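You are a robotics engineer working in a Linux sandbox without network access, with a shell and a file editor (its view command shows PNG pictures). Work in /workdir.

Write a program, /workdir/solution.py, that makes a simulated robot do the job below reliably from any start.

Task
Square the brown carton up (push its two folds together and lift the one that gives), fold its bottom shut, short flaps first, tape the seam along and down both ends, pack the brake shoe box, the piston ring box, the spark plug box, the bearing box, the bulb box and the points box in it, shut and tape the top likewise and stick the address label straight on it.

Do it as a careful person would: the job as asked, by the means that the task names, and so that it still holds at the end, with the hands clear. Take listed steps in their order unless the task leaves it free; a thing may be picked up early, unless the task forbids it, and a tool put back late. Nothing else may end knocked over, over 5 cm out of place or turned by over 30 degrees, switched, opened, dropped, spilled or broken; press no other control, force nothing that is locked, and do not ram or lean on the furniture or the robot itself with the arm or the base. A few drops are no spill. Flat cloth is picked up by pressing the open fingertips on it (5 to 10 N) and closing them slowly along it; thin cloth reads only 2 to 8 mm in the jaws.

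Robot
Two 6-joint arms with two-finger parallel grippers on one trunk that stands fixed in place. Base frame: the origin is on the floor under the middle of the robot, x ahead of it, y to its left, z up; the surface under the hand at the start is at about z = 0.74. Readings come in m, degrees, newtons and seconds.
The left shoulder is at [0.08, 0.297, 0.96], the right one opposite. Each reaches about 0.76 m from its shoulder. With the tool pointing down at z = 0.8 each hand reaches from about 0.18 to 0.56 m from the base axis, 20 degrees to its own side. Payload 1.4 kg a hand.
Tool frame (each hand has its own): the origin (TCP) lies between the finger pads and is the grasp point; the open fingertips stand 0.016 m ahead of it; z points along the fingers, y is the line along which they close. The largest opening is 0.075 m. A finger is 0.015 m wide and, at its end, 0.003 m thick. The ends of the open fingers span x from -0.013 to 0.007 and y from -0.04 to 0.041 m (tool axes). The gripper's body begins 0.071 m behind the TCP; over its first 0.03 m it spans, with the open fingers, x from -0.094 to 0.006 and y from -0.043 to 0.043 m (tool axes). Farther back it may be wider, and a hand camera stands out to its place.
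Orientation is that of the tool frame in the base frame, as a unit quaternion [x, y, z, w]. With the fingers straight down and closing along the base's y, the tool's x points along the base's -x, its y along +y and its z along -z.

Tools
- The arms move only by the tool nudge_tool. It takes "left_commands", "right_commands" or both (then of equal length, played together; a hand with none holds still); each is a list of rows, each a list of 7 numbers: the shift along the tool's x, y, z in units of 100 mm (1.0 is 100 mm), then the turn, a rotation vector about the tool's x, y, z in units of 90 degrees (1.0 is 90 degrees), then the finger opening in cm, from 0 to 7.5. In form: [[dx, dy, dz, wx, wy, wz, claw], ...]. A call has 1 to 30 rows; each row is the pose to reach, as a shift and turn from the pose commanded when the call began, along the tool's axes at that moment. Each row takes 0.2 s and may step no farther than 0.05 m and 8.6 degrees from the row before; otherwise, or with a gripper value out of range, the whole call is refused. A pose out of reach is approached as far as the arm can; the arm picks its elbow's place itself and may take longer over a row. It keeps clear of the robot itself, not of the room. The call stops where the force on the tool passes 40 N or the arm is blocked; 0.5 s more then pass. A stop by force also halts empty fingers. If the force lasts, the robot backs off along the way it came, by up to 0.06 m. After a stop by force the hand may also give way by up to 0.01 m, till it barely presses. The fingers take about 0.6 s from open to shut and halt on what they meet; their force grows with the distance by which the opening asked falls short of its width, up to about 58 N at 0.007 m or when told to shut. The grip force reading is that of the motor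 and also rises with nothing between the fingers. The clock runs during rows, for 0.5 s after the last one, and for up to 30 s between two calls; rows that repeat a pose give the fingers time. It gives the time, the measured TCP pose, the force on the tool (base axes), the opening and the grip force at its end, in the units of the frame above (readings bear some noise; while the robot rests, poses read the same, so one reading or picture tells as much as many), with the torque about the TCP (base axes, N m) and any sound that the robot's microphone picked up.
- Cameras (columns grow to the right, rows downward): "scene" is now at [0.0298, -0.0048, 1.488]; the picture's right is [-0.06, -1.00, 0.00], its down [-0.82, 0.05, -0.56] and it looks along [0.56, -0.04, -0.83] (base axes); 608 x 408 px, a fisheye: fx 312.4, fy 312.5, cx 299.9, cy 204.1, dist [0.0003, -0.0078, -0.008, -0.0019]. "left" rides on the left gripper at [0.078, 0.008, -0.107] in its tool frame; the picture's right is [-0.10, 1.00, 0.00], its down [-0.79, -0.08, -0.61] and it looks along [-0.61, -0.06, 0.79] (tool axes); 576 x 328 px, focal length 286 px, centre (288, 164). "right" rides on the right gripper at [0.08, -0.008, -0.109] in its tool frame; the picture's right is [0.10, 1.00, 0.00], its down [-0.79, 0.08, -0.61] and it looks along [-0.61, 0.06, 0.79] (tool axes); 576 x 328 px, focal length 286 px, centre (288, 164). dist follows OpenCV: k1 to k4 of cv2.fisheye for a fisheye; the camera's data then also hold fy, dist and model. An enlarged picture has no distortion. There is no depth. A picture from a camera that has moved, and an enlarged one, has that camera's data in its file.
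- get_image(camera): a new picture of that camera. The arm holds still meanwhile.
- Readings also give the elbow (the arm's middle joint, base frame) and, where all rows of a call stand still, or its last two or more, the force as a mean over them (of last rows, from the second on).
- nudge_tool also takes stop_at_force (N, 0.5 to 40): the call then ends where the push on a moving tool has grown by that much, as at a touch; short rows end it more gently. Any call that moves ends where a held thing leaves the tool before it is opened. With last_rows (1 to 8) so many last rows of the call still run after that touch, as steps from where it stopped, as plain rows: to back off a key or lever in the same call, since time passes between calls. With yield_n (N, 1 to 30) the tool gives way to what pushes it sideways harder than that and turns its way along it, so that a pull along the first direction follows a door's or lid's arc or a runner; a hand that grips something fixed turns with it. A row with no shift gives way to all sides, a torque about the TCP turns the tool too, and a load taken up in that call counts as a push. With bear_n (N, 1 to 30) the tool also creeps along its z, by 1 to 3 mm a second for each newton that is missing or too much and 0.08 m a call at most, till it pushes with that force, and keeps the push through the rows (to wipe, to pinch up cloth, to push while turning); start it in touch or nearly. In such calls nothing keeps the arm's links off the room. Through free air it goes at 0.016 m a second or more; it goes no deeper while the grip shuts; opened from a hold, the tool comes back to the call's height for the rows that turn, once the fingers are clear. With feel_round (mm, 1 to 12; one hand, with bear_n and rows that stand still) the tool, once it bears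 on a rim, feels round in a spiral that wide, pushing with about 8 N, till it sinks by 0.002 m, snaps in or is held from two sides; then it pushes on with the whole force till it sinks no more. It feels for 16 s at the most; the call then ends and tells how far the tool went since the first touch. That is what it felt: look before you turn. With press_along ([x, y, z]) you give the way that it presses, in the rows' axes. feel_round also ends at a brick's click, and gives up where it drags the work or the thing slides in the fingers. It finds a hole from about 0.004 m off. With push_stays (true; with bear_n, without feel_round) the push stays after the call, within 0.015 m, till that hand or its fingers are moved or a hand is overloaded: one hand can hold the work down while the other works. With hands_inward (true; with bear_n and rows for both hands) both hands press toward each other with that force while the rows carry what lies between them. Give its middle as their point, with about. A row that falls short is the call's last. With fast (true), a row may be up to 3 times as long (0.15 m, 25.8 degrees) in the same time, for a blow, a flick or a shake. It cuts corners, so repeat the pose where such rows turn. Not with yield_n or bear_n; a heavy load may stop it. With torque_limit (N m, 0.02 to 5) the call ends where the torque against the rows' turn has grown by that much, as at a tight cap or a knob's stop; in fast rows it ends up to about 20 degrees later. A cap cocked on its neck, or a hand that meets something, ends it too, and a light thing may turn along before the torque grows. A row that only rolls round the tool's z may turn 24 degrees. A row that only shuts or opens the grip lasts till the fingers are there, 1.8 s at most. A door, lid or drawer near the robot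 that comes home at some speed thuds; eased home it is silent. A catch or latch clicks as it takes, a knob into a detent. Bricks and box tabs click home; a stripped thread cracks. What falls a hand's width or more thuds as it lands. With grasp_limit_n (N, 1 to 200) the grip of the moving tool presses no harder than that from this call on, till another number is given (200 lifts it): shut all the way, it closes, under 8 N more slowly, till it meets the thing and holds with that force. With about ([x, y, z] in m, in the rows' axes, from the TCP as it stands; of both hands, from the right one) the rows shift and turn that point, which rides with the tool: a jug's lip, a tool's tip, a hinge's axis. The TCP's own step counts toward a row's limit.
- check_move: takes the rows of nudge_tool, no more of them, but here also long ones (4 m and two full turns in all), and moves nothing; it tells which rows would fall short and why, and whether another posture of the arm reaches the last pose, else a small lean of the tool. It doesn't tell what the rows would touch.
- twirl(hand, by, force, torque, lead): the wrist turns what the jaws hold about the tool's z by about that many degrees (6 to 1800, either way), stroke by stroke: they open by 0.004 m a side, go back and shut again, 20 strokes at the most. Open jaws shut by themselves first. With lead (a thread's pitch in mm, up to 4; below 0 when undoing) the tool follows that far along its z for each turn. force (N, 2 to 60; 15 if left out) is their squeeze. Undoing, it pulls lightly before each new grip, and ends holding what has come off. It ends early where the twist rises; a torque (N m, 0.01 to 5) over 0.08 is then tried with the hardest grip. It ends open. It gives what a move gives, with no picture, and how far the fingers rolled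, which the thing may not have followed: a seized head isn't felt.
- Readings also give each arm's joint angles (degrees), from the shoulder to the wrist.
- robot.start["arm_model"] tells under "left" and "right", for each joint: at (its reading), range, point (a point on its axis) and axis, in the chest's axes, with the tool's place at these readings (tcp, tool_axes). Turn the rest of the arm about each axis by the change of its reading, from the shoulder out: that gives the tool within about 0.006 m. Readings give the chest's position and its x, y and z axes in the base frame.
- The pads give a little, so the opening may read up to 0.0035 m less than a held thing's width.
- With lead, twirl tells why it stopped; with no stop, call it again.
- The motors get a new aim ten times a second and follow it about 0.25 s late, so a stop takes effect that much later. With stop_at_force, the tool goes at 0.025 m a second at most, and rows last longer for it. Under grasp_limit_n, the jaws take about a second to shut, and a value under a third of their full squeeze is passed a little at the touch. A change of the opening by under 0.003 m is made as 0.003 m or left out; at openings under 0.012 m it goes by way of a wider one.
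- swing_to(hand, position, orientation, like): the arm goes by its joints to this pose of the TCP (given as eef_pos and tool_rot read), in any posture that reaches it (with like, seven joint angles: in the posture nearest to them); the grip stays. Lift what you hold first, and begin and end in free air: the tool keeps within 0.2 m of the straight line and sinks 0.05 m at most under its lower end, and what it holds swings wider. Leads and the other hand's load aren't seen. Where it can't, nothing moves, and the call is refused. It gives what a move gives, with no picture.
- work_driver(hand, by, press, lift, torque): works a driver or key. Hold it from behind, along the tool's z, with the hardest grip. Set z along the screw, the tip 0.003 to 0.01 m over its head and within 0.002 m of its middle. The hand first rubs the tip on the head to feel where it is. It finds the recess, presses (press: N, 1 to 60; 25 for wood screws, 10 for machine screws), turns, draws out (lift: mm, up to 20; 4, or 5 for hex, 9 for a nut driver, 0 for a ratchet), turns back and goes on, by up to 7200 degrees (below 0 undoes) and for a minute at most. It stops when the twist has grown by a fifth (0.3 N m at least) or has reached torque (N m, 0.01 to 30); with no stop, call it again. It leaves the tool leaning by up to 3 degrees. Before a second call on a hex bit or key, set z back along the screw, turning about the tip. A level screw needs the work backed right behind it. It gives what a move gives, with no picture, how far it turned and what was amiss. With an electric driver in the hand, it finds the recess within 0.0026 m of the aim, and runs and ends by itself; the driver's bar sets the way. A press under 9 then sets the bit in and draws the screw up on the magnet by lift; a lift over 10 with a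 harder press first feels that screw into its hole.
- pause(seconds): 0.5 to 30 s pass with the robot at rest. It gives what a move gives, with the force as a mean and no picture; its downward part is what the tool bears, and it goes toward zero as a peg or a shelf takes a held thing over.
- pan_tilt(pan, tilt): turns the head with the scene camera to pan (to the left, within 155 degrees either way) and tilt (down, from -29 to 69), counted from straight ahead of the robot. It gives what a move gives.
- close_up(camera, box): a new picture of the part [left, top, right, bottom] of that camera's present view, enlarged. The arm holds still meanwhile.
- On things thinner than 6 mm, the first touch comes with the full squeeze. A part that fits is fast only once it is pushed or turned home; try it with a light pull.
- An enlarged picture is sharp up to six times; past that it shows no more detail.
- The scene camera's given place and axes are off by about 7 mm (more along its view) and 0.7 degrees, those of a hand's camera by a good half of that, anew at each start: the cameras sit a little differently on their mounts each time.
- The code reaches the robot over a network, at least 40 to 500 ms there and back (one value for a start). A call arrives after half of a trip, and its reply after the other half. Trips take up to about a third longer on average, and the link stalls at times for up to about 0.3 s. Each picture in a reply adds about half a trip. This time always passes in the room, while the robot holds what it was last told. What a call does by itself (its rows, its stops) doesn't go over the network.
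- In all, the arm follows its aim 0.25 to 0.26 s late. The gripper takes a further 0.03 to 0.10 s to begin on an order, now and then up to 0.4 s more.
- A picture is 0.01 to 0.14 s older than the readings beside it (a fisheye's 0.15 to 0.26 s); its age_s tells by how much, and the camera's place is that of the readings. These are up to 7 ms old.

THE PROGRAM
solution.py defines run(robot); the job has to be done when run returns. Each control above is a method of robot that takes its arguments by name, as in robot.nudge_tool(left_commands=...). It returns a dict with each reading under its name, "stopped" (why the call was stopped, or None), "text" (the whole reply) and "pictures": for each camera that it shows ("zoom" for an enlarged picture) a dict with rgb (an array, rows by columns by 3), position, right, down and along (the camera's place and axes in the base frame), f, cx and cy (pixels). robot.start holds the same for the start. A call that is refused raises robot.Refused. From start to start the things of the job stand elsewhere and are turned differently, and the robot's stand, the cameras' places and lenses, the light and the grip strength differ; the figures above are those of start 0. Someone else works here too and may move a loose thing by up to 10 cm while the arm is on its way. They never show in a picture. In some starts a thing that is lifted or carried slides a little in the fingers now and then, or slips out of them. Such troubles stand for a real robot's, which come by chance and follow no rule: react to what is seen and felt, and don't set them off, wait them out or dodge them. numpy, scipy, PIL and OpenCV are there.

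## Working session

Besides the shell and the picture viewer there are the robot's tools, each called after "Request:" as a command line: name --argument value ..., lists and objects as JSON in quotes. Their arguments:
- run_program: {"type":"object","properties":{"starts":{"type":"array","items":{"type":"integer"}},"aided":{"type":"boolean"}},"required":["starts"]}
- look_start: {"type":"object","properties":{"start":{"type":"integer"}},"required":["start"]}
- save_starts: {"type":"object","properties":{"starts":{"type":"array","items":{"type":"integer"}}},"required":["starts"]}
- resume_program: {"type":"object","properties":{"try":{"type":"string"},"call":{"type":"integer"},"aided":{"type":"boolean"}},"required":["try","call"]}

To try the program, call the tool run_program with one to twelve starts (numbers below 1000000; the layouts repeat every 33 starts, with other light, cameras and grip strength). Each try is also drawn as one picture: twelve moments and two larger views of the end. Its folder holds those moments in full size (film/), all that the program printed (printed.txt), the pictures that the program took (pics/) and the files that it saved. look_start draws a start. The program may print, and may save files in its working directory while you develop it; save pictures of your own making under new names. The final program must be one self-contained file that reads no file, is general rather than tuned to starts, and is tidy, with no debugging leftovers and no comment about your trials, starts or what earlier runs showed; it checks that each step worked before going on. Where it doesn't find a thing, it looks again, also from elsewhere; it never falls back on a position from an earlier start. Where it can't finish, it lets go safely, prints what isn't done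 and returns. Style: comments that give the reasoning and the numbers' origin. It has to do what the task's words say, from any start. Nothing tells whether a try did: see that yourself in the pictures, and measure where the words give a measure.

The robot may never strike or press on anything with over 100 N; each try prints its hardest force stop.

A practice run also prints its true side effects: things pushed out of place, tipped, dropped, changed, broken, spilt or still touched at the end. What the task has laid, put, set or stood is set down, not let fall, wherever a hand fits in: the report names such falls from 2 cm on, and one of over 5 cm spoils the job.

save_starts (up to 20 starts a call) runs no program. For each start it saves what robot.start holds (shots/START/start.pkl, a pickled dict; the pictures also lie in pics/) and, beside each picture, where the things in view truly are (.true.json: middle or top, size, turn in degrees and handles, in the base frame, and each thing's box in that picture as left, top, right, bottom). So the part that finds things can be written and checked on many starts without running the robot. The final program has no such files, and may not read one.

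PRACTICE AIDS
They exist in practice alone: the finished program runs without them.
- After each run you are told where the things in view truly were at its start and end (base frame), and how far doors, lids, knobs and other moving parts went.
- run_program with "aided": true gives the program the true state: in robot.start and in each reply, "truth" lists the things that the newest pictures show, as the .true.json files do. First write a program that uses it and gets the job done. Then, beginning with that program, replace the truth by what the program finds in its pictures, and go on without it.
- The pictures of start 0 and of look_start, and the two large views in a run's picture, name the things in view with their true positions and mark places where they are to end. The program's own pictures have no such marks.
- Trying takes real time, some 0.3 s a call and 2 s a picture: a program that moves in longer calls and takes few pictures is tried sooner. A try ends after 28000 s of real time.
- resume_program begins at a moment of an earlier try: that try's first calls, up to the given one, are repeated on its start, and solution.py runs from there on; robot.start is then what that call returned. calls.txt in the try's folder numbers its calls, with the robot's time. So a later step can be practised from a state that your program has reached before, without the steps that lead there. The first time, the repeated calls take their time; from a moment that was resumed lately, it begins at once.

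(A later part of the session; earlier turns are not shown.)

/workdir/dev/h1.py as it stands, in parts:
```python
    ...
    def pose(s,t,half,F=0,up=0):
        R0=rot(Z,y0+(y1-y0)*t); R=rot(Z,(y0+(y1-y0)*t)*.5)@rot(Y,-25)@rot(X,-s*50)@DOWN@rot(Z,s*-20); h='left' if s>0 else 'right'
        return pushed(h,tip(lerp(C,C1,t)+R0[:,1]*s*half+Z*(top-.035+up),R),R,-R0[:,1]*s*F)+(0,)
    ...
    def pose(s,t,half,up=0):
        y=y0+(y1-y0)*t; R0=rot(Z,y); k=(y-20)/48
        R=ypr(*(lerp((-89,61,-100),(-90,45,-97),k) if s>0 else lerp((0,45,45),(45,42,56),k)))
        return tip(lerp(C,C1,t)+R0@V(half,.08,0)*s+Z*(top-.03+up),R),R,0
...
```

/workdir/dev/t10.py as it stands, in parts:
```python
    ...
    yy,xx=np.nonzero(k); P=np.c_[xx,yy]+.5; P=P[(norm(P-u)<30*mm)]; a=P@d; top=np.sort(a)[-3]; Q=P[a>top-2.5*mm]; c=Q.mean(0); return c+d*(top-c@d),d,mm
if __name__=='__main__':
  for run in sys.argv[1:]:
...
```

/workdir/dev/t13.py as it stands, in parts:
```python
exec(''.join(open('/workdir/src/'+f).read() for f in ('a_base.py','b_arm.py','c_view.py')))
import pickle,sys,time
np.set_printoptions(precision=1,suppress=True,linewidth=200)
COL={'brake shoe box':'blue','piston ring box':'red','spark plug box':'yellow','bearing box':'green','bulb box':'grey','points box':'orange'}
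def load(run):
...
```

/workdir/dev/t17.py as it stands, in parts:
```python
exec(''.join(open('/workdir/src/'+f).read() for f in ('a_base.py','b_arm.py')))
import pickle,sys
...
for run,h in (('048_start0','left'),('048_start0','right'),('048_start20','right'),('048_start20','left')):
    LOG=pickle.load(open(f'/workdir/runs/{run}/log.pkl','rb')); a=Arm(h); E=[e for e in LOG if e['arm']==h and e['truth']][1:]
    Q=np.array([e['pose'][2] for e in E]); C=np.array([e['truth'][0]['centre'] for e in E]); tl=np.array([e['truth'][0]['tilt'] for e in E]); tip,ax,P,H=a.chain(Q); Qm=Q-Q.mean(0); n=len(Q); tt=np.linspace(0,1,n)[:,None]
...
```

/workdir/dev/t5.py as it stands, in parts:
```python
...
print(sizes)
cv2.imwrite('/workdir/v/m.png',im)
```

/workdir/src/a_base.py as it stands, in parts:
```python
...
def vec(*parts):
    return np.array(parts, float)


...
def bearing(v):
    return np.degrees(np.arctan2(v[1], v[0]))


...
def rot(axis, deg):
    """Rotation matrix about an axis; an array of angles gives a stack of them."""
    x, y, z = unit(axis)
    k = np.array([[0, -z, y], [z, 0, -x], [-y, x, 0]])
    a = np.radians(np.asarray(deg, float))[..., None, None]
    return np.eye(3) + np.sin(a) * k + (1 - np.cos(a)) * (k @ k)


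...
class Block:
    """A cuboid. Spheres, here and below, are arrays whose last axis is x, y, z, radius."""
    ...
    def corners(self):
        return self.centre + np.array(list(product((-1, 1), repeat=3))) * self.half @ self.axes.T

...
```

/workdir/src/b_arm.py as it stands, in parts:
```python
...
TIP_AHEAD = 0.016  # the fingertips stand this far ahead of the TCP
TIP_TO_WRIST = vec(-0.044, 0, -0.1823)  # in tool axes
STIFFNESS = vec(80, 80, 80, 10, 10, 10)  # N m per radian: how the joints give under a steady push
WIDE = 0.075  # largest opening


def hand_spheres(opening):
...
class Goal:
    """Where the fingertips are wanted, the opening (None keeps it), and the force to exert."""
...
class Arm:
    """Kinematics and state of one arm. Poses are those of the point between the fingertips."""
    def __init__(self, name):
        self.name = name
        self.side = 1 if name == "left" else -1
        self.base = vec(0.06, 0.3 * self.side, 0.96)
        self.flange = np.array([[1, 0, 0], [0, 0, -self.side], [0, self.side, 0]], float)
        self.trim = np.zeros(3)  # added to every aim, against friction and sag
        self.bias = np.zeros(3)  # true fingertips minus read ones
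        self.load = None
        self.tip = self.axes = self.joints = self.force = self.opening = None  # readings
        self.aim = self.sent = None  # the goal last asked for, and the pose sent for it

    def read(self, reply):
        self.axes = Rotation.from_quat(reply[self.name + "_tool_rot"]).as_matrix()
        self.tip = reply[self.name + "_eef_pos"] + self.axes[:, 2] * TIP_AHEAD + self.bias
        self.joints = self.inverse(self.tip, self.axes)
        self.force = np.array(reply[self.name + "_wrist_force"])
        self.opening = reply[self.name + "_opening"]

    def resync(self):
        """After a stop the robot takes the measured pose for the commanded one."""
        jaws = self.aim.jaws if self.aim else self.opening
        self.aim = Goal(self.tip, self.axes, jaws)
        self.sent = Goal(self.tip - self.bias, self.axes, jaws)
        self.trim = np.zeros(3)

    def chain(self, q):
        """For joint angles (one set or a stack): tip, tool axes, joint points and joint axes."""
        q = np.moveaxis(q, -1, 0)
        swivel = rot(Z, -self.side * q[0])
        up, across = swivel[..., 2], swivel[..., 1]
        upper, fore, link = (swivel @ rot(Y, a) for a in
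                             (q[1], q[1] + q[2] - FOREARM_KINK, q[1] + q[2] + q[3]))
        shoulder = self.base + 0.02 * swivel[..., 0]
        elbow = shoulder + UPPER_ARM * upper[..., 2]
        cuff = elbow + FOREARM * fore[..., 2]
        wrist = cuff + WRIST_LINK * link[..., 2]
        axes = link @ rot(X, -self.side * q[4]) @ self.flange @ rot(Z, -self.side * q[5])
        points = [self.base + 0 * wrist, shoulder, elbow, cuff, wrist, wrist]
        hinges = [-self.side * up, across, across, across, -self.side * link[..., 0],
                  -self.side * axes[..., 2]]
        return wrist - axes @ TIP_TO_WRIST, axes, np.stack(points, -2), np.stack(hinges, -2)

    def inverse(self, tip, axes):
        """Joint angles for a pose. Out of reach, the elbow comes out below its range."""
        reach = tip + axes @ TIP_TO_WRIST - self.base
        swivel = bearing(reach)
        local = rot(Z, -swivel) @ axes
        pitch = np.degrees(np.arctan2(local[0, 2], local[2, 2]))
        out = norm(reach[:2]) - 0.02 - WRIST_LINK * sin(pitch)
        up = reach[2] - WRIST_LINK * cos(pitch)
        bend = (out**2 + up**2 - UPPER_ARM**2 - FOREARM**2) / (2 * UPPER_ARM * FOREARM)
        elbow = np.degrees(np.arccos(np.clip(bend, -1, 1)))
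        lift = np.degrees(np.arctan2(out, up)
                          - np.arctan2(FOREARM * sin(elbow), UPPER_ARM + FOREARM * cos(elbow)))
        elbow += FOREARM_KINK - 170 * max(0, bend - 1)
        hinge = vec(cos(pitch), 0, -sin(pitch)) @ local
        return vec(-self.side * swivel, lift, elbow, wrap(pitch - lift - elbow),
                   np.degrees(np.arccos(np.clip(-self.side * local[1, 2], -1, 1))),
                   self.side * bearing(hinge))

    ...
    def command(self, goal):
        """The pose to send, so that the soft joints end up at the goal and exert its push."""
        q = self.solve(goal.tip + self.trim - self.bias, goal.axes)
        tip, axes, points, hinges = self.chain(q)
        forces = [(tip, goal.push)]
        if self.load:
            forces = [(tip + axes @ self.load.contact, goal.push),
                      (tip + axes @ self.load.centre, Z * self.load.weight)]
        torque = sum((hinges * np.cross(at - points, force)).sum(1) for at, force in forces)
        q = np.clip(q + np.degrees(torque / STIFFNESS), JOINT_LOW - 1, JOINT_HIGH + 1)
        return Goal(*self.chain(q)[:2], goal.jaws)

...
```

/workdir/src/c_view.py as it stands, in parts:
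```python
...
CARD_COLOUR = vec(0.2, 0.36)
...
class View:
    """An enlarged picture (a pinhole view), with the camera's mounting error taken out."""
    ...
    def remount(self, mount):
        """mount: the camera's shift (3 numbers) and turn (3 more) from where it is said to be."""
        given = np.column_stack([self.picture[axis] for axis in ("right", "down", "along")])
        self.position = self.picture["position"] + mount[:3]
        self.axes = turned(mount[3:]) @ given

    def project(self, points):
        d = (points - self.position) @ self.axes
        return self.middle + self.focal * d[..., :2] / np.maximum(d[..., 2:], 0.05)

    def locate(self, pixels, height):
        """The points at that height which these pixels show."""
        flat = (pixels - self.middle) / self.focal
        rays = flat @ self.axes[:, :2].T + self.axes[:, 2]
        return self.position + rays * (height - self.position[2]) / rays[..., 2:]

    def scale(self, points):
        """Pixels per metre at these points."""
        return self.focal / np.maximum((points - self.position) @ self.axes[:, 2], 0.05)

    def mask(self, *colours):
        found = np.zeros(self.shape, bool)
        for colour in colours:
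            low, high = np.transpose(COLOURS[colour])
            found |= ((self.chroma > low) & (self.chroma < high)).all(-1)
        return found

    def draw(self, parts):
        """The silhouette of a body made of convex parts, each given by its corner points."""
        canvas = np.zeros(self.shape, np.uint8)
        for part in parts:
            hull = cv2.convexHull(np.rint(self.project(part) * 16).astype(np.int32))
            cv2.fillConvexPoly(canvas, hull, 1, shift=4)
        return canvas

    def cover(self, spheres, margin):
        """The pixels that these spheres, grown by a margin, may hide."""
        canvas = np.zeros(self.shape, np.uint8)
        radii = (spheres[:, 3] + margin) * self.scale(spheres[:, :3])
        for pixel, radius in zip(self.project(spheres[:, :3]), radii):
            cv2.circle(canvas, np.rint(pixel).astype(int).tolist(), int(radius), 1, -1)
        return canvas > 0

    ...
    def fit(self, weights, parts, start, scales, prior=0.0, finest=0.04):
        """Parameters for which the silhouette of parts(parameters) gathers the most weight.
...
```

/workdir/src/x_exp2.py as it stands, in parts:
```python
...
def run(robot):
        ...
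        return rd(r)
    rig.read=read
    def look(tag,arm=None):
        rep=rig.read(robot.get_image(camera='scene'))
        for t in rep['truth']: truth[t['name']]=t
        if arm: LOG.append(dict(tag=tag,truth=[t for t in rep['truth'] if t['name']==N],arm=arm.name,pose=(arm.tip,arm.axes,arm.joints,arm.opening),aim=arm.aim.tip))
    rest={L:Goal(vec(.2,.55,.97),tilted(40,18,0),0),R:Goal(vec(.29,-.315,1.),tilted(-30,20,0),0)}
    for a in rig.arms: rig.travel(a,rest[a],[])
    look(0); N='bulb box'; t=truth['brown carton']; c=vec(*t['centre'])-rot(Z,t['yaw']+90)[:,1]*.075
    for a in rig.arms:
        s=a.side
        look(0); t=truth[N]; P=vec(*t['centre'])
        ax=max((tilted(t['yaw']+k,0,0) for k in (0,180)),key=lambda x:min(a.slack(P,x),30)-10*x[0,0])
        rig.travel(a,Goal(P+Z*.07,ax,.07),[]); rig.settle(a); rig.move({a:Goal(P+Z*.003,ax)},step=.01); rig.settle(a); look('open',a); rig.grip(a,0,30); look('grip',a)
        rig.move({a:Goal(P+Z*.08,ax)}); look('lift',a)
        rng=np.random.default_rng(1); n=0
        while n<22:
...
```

```bash
cd /workdir/src; python3 - <<'E'
s=open('b_arm.py').read()
s=s.replace('''        self.bias = np.zeros(3)  # true fingertips minus read ones
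        self.load = None
        self.tip = self.axes = self.joints = self.force = self.opening = None  # readings
        self.aim = self.sent = None  # the goal last asked for, and the pose sent for it

    def read(self, reply):
        self.axes = Rotation.from_quat(reply[self.name + "_tool_rot"]).as_matrix()
        self.tip = reply[self.name + "_eef_pos"] + self.axes[:, 2] * TIP_AHEAD + self.bias
        self.joints = self.inverse(self.tip, self.axes)
        self.force = np.array(reply[self.name + "_wrist_force"])
        self.opening = reply[self.name + "_opening"]

    def resync(self):
        """After a stop the robot takes the measured pose for the commanded one."""
        jaws = self.aim.jaws if self.aim else self.opening
        self.aim = Goal(self.tip, self.axes, jaws)
        self.sent = Goal(self.tip - self.bias, self.axes, jaws)
        self.trim = np.zeros(3)

    def chain(self, q):
        """For joint angles (one set or a stack): tip, tool axes, joint points and joint axes."""
        q = np.moveaxis(q, -1, 0)
''','''        self.offsets, self.shift = np.zeros(6), np.zeros(3)  # true minus read: joints, base
        self.load = None
        self.tip = self.axes = self.joints = self.opening = None  # readings
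        self.aim = self.sent = None  # the goal last asked for, and the pose sent for it

    def calibrate(self, offsets, shift):
        """Take joint offsets into account. The readings are nearly right with the tool pointing
        down, so the base is shifted to make up for the offsets there, and then by shift more."""
        self.offsets, self.shift = offsets, np.zeros(3)
        self.shift = shift + self.chain(TOOL_DOWN, raw=True)[0] - self.chain(TOOL_DOWN)[0]

    def read(self, reply):
        axes = Rotation.from_quat(reply[self.name + "_tool_rot"]).as_matrix()
        tip = reply[self.name + "_eef_pos"] + axes[:, 2] * TIP_AHEAD
        self.joints = self.inverse(tip + self.shift, axes) + self.offsets
        self.tip, self.axes = self.chain(self.joints)[:2]
        self.opening = reply[self.name + "_opening"]

    def resync(self):
        """After a stop the robot takes the measured pose for the commanded one."""
        jaws = self.aim.jaws if self.aim else self.opening
        self.aim = Goal(self.tip, self.axes, jaws)
        self.sent = Goal(*self.chain(self.joints, raw=True)[:2], jaws)
        self.trim = np.zeros(3)

    def chain(self, q, raw=False):
        """For joint readings (one set or a stack): tip, tool axes, joint points and joint axes.
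        With raw, as the robot itself reckons them."""
        base = self.base if raw else self.base + self.shift
        q = np.moveaxis(q if raw else q + self.offsets, -1, 0)
''')
s=s.replace("shoulder = self.base + 0.02","shoulder = base + 0.02").replace("points = [self.base + 0 * wrist","points = [base + 0 * wrist")
s=s.replace("reach = tip + axes @ TIP_TO_WRIST - self.base","reach = tip + axes @ TIP_TO_WRIST - self.base - self.shift")
s=s.replace("self.side * bearing(hinge))","self.side * bearing(hinge)) - self.offsets")
s=s.replace("goal.tip + self.trim - self.bias","goal.tip + self.trim").replace("return Goal(*self.chain(q)[:2], goal.jaws)","return Goal(*self.chain(q, raw=True)[:2], goal.jaws)")
s=s.replace("WIDE = 0.075  # largest opening\n","WIDE = 0.075  # largest opening\nTOOL_DOWN = vec(0, 25, 105, 50, 90, 0)  # a posture in the middle of the work\n")
s=s.replace('"""Joint angles for a pose. Out','"""Joint readings for a pose. Out')
open('b_arm.py','w').write(s)
E
cat > /workdir/dev/t18.py <<'E'
exec(''.join(open('/workdir/src/'+f).read() for f in ('a_base.py','b_arm.py','c_view.py')))
import pickle,sys,time
np.set_printoptions(precision=1,suppress=True,linewidth=200)
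COL={'brake shoe box':'blue','piston ring box':'red','spark plug box':'yellow','bearing box':'green','bulb box':'grey','points box':'orange'}
def load(run):
    LOG=pickle.load(open(f'/workdir/runs/{run}/log.pkl','rb'))
    for e in LOG: e['pic']['rgb']=cv2.imdecode(e['pic']['rgb'],1)
    return LOG
def finger(g): return np.array([(x,s*y,z) for z,x0,x1,y in ((0,g[0],g[1],g[2]),(-.04,g[3],g[4],g[5])) for x in (x0,x1) for s in (-1,1)])
G=vec(-.004,.004,.002,-.036,.007,.009)
def findtip(v,tip,axes,g=G):
    grey=v.mask('grey'); p=np.zeros(2); F=finger(g)@axes.T
    for r in (.035,.022,.022):
        near=v.cover(np.r_[tip+v.axes[:,:2]@p,0][None],r)
        p,s=v.fit((grey*2.-1)*near,lambda p:[tip+F+v.axes[:,:2]@p],p,[.004,.004],finest=.05)
    return v.project(tip+v.axes[:,:2]@p),s/(grey&near).sum()
if __name__=='__main__':
  D=[];tiles=[]
  for run in sys.argv[1:]:
    LOG=load(run); T={t['name']:t for e in LOG[:10] for t in e['truth']}; m0=np.zeros(6)
    e=[e for e in LOG if e['tag']=='flat'][0]; v=View(e['pic'],m0,0); t=T['brown carton']; R0=rot(Z,t['yaw']+90); c=vec(*t['centre'])-R0[:,1]*.075; c[2]=.745
    cast=np.median(v.chroma[v.draw([Block(c,R0,vec(.1,.15,0)).corners()])>0],0)-CARD_COLOUR
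    for i,e in enumerate([e for e in LOG if e['tag']=='tip']):
        if i%10==8: continue
        tip,axes,q,o=e['arms'][e['arm']]; v=View(e['pic'],m0,cast,1); u,s=findtip(v,tip,axes); P=v.locate(u,tip[2]); D.append((v,P,axes))
        if len(tiles)<14:
            im=e['pic']['rgb'][...,::-1].copy(); cv2.drawContours(im,cv2.findContours(v.draw([P+finger(G)@axes.T]),0,1)[0],-1,(0,255,0)); x,y=u.astype(int); im=im[y-95:y+95,x-95:x+95].copy(); cv2.putText(im,'%.2f'%s,(3,14),0,.5,(0,0,255)); tiles.append(im)
  cv2.imwrite('/workdir/v/m.png',np.vstack([np.hstack(tiles[:7]),np.hstack(tiles[7:14])]))
  pickle.dump(D,open('/tmp/D.pkl','wb'))
E
cd ../dev; python3 t18.py 047_start6 047_start0 047_start4
```

```text
(no output)
```

View /workdir/v/m.png

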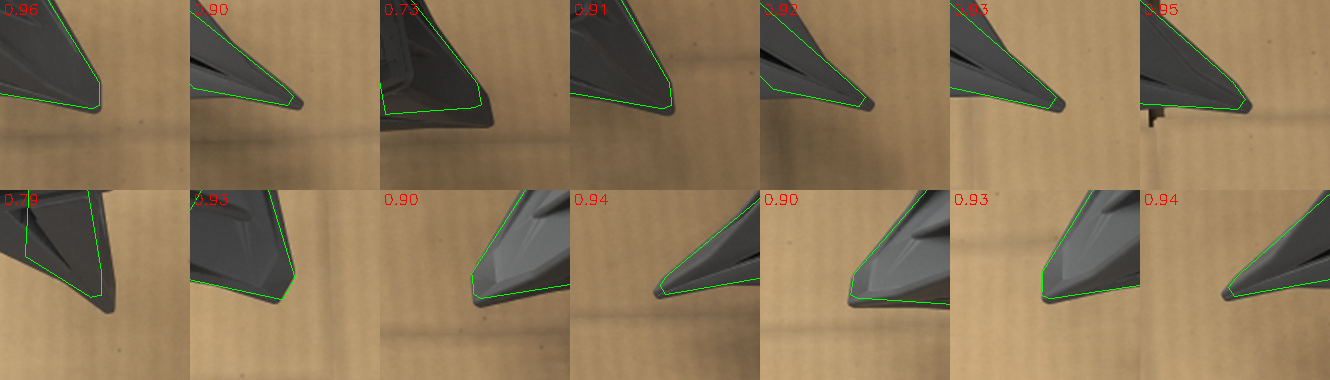

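```bash
cd /workdir/dev; cat > t19.py <<'E'
exec(open('t18.py').read().split("if __name__")[0])
from scipy.optimize import minimize
D=pickle.load(open('/tmp/D.pkl','rb')); D=[d for i,d in enumerate(D) if i%9 not in(2,7)][::2]
W=[np.clip((.17-v.chroma[...,1])/.08,-1,1)*v.cover(np.r_[P,0][None],.022) for v,P,a in D]
def sc(g):
    g=np.r_[g[0],7,g[1:]]*1e-3; t=0
    for (v,P,a),w in zip(D,W):
        F=finger(g)@a.T; t+=v.fit(w,lambda p:[P+F+v.axes[:,:2]@p],[0,0],[.002,.002],finest=.1)[1]/w.clip(0).sum()
    return -t/len(D)
r=minimize(sc,[-5,2,-36,7,9],method='Nelder-Mead',options=dict(maxfev=70,initial_simplex=vec(-5,2,-36,7,9)+np.vstack([np.zeros(5),np.diag([2,-1,-4,2,2])])))
print(r.x,r.fun,sc(vec(-4,2,-36,7,9)))
E
time python3 t19.py
```

```text
[ -4.7   1.3 -36.3   7.2   8.5] -0.9811997748727345 -0.9689200975007497
real	0m14.410s
user	0m14.044s
sys	0m0.518s
```

```bash
cd /workdir/dev; cat > t20.py <<'E'
exec(open('t18.py').read().split("if __name__")[0])
G=vec(-.0047,.007,.0013,-.0363,.0072,.0085)
def findtip(v,tip,axes):
    dark=np.clip((.17-v.chroma[...,1])/.08,-1,1); p=np.zeros(2); F=finger(G)@axes.T
    for r in (.035,.022,.022):
        w=dark*v.cover(np.r_[tip+v.axes[:,:2]@p,0][None],r)
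        p,s=v.fit(w,lambda p:[tip+F+v.axes[:,:2]@p],p,[.004,.004],finest=.05)
    return v.project(tip+v.axes[:,:2]@p),s/w.clip(0).sum()
for run in sys.argv[1:]:
    LOG=load(run); T={t['name']:t for e in LOG[:10] for t in e['truth']}; m0=np.zeros(6)
    e=[e for e in LOG if e['tag']=='flat'][0]; v=View(e['pic'],m0,0); t=T['brown carton']; R0=rot(Z,t['yaw']+90); c=vec(*t['centre'])-R0[:,1]*.075; c[2]=.745
    cast=np.median(v.chroma[v.draw([Block(c,R0,vec(.1,.15,0)).corners()])>0],0)-CARD_COLOUR
    O=[]; arms={h:Arm(h) for h in('left','right')}
    for i,e in enumerate([e for e in LOG if e['tag']=='tip']):
        if i%10 in(8,7): continue
        tip,axes,q,o=e['arms'][e['arm']]; v=View(e['pic'],m0,cast,1); u,s=findtip(v,tip,axes)
        if s>.93: O.append((arms[e['arm']],q,v,u))
    for use in (slice(None),):
        def f(x):
            for a,p in zip(arms.values(),x[6:].reshape(2,8)): a.calibrate(np.r_[p[:5]*vec(.4,.4,.4,3,1),0],p[5:]*.002)
            m=x[:6]*vec(.005,.005,.007,.45,.45,.45); r=[]
            for a,q,v,u in O[use]: v.remount(m); P=a.chain(q)[0]; r+=list((v.project(P)-u)/v.scale(P)/.001)
            return np.r_[r,x]
        s=least_squares(f,np.zeros(22)); f(s.x); m=s.x[:6]*vec(.005,.005,.007,.45,.45,.45); Cov=np.linalg.inv(s.jac.T@s.jac)
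        print(run,len(O),'rms %.2f'%s.fun[:-22].std(),'mount',m[:3]*1e3,m[3:]*10,[(a.offsets,a.shift*1e3) for a in arms.values()],'sd q3',np.sqrt(Cov[9,9])*3,'sd cam z',np.sqrt(Cov[2,2])*7)
    for e in LOG:
        if e['tag'] in COL:
            t=T[e['tag']]; v=View(e['pic'],m,cast); h=vec(*t['size'])/2; c=vec(*t['centre']); t0=time.time()
            p,s=v.fit(1.-2*v.mask('wood')-v.mask('card'),lambda p:[Block(vec(p[0],p[1],c[2]),rot(Z,p[2]),h).corners()],[c[0]+.004,c[1]-.003,t['yaw']+7],[.006,.006,8]); print(e['tag'][:6],(p[:2]-c[:2])*1e3,round(p[2]-t['yaw'],1),end='; ')
    print()
E
python3 t20.py 047_start0 047_start4 047_start6
```

```text
047_start0 16 rms 0.77 mount [ 2.6 -2.6  6.4] [ 0.6 -0.5 -1.9] [(array([-0.3, -0.2, -0.1, -3.2, -0.2,  0. ]), array([-15.8,  -0.1,   0.7])), (array([-0.2, -0. ,  0. ,  1.9, -0.3,  0. ]), array([ 8.3, -0.6, -2.1]))] sd q3 0.8826330379029237 sd cam z 3.702735559026384
brake  [-3.1  0. ] 0.5; piston [-2.7  0.4] 0.5; spark  [-2.4  0. ] 0.0; bearin [-3.5 -0.4] 1.0; bulb b [-2.4  0. ] 1.5; points [-3.1 -0.7] 1.0; 
047_start4 15 rms 1.70 mount [-7.1 -1.7  8.4] [-1.  -4.1  5.5] [(array([-0. ,  0.2, -0.2,  0.2,  1.6,  0. ]), array([ 1.5, -1.7, -0.2])), (array([-0.3,  0.6, -0.5,  2.7,  0.7,  0. ]), array([10.8,  0.8, -1.1]))] sd q3 1.01946187965844 sd cam z 4.122001500107358
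brake  [ 5.5 12.7] 2.0; piston [ 6.2 -0.4] 0.0; spark  [1.7 6.4] 1.0; bearin [4.  7.1] 0.0; bulb b [-2.7  9.7] 1.0; points [-2.8  6.4] 0.0; 
047_start6 16 rms 0.87 mount [ 1.  -2.2  5.2] [ 1.4 -0.3 -5.8] [(array([-0.2,  0.2,  0.1,  0.7,  0.2,  0. ]), array([ 3.4, -0.5, -0.7])), (array([-0.2,  0.1, -0. , -1. , -0.6,  0. ]), array([-3.5, -1.6,  2.1]))] sd q3 0.8712371621072674 sd cam z 3.874870065363262
brake  [-4.2  0. ] -0.5; piston [-2.   0.8] -1.5; spark  [-3.5  0.8] 0.5; bearin [-1.3  0.4] 1.0; bulb b [-2.7  1.5] 0.0; points [-3.5  0.4] 0.0; 
```

```bash
cd /workdir; ls; ls src dev runs | head -150; wc -l src/*.py dev/*.py
```

```text
dev
pics
runs
shots
solution.py
src
start0
v
dev:
crop.py
e1.py
e2.py
e3.py
e4.py
e5.py
e6.py
g1.py
g2.py
g3.py
g4.py
g5.py
g6.py
geo.py
gun0.py
h1.py
h2.py
h3.py
kin.py
last.py
last_.py
lay.py
lib0.py
lib1.py
mk.sh
mont.py
t1.py
t10.py
t11.py
t12.py
t13.py
t14.py
t15.py
t16.py
t17.py
t18.py
t19.py
t2.py
t20.py
t3.py
t4.py
t5.py
t6.py
t7.py
t8.py
t9.py
vis.py

runs:
002_start1
004_start0
005_start0
006_start0
007_start6
008_start6
009_start6
010_start6
011_start6
012_start6
013_start6
014_start6
015_start6
016_start6
017_start6
018_start6
019_start6
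020_start6
021_start6
022_start6
023_start6
024_start6
025_start6
026_start6
027_start6
028_start6
029_start6
030_start6
031_start6
032_start6
033_start6
034_start6
035_start6
036_start6
037_start6
038_start6
039_start6
040_start6
041_start6
042_start6
043_start6
044_start6
045_start6
046_start6
047_start0
047_start20
047_start4
047_start6
048_start0
048_start20
048_start4

src:
a_base.py
b_arm.py
c_view.py
x_exp1.py
x_exp2.py
   119 src/a_base.py
   330 src/b_arm.py
   111 src/c_view.py
    25 src/x_exp1.py
    37 src/x_exp2.py
     7 dev/crop.py
    11 dev/e1.py
    28 dev/e2.py
    22 dev/e3.py
    18 dev/e4.py
    19 dev/e5.py
    16 dev/e6.py
    13 dev/g1.py
    14 dev/g2.py
    16 dev/g3.py
    12 dev/g4.py
    14 dev/g5.py
    20 dev/g6.py
    63 dev/geo.py
     6 dev/gun0.py
   147 dev/h1.py
    26 dev/h2.py
    58 dev/h3.py
    54 dev/kin.py
    15 dev/last.py
     1 dev/last_.py
    11 dev/lay.py
   197 dev/lib0.py
    49 dev/lib1.py
    15 dev/mont.py
    19 dev/t1.py
    31 dev/t10.py
    25 dev/t11.py
     7 dev/t12.py
    34 dev/t13.py
    22 dev/t14.py
     8 dev/t15.py
    18 dev/t16.py
    17 dev/t17.py
    29 dev/t18.py
    11 dev/t19.py
    18 dev/t2.py
    30 dev/t20.py
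    25 dev/t3.py
     7 dev/t4.py
    23 dev/t5.py
    18 dev/t6.py
    19 dev/t7.py
     7 dev/t8.py
    24 dev/t9.py
    19 dev/vis.py
  1885 total
```

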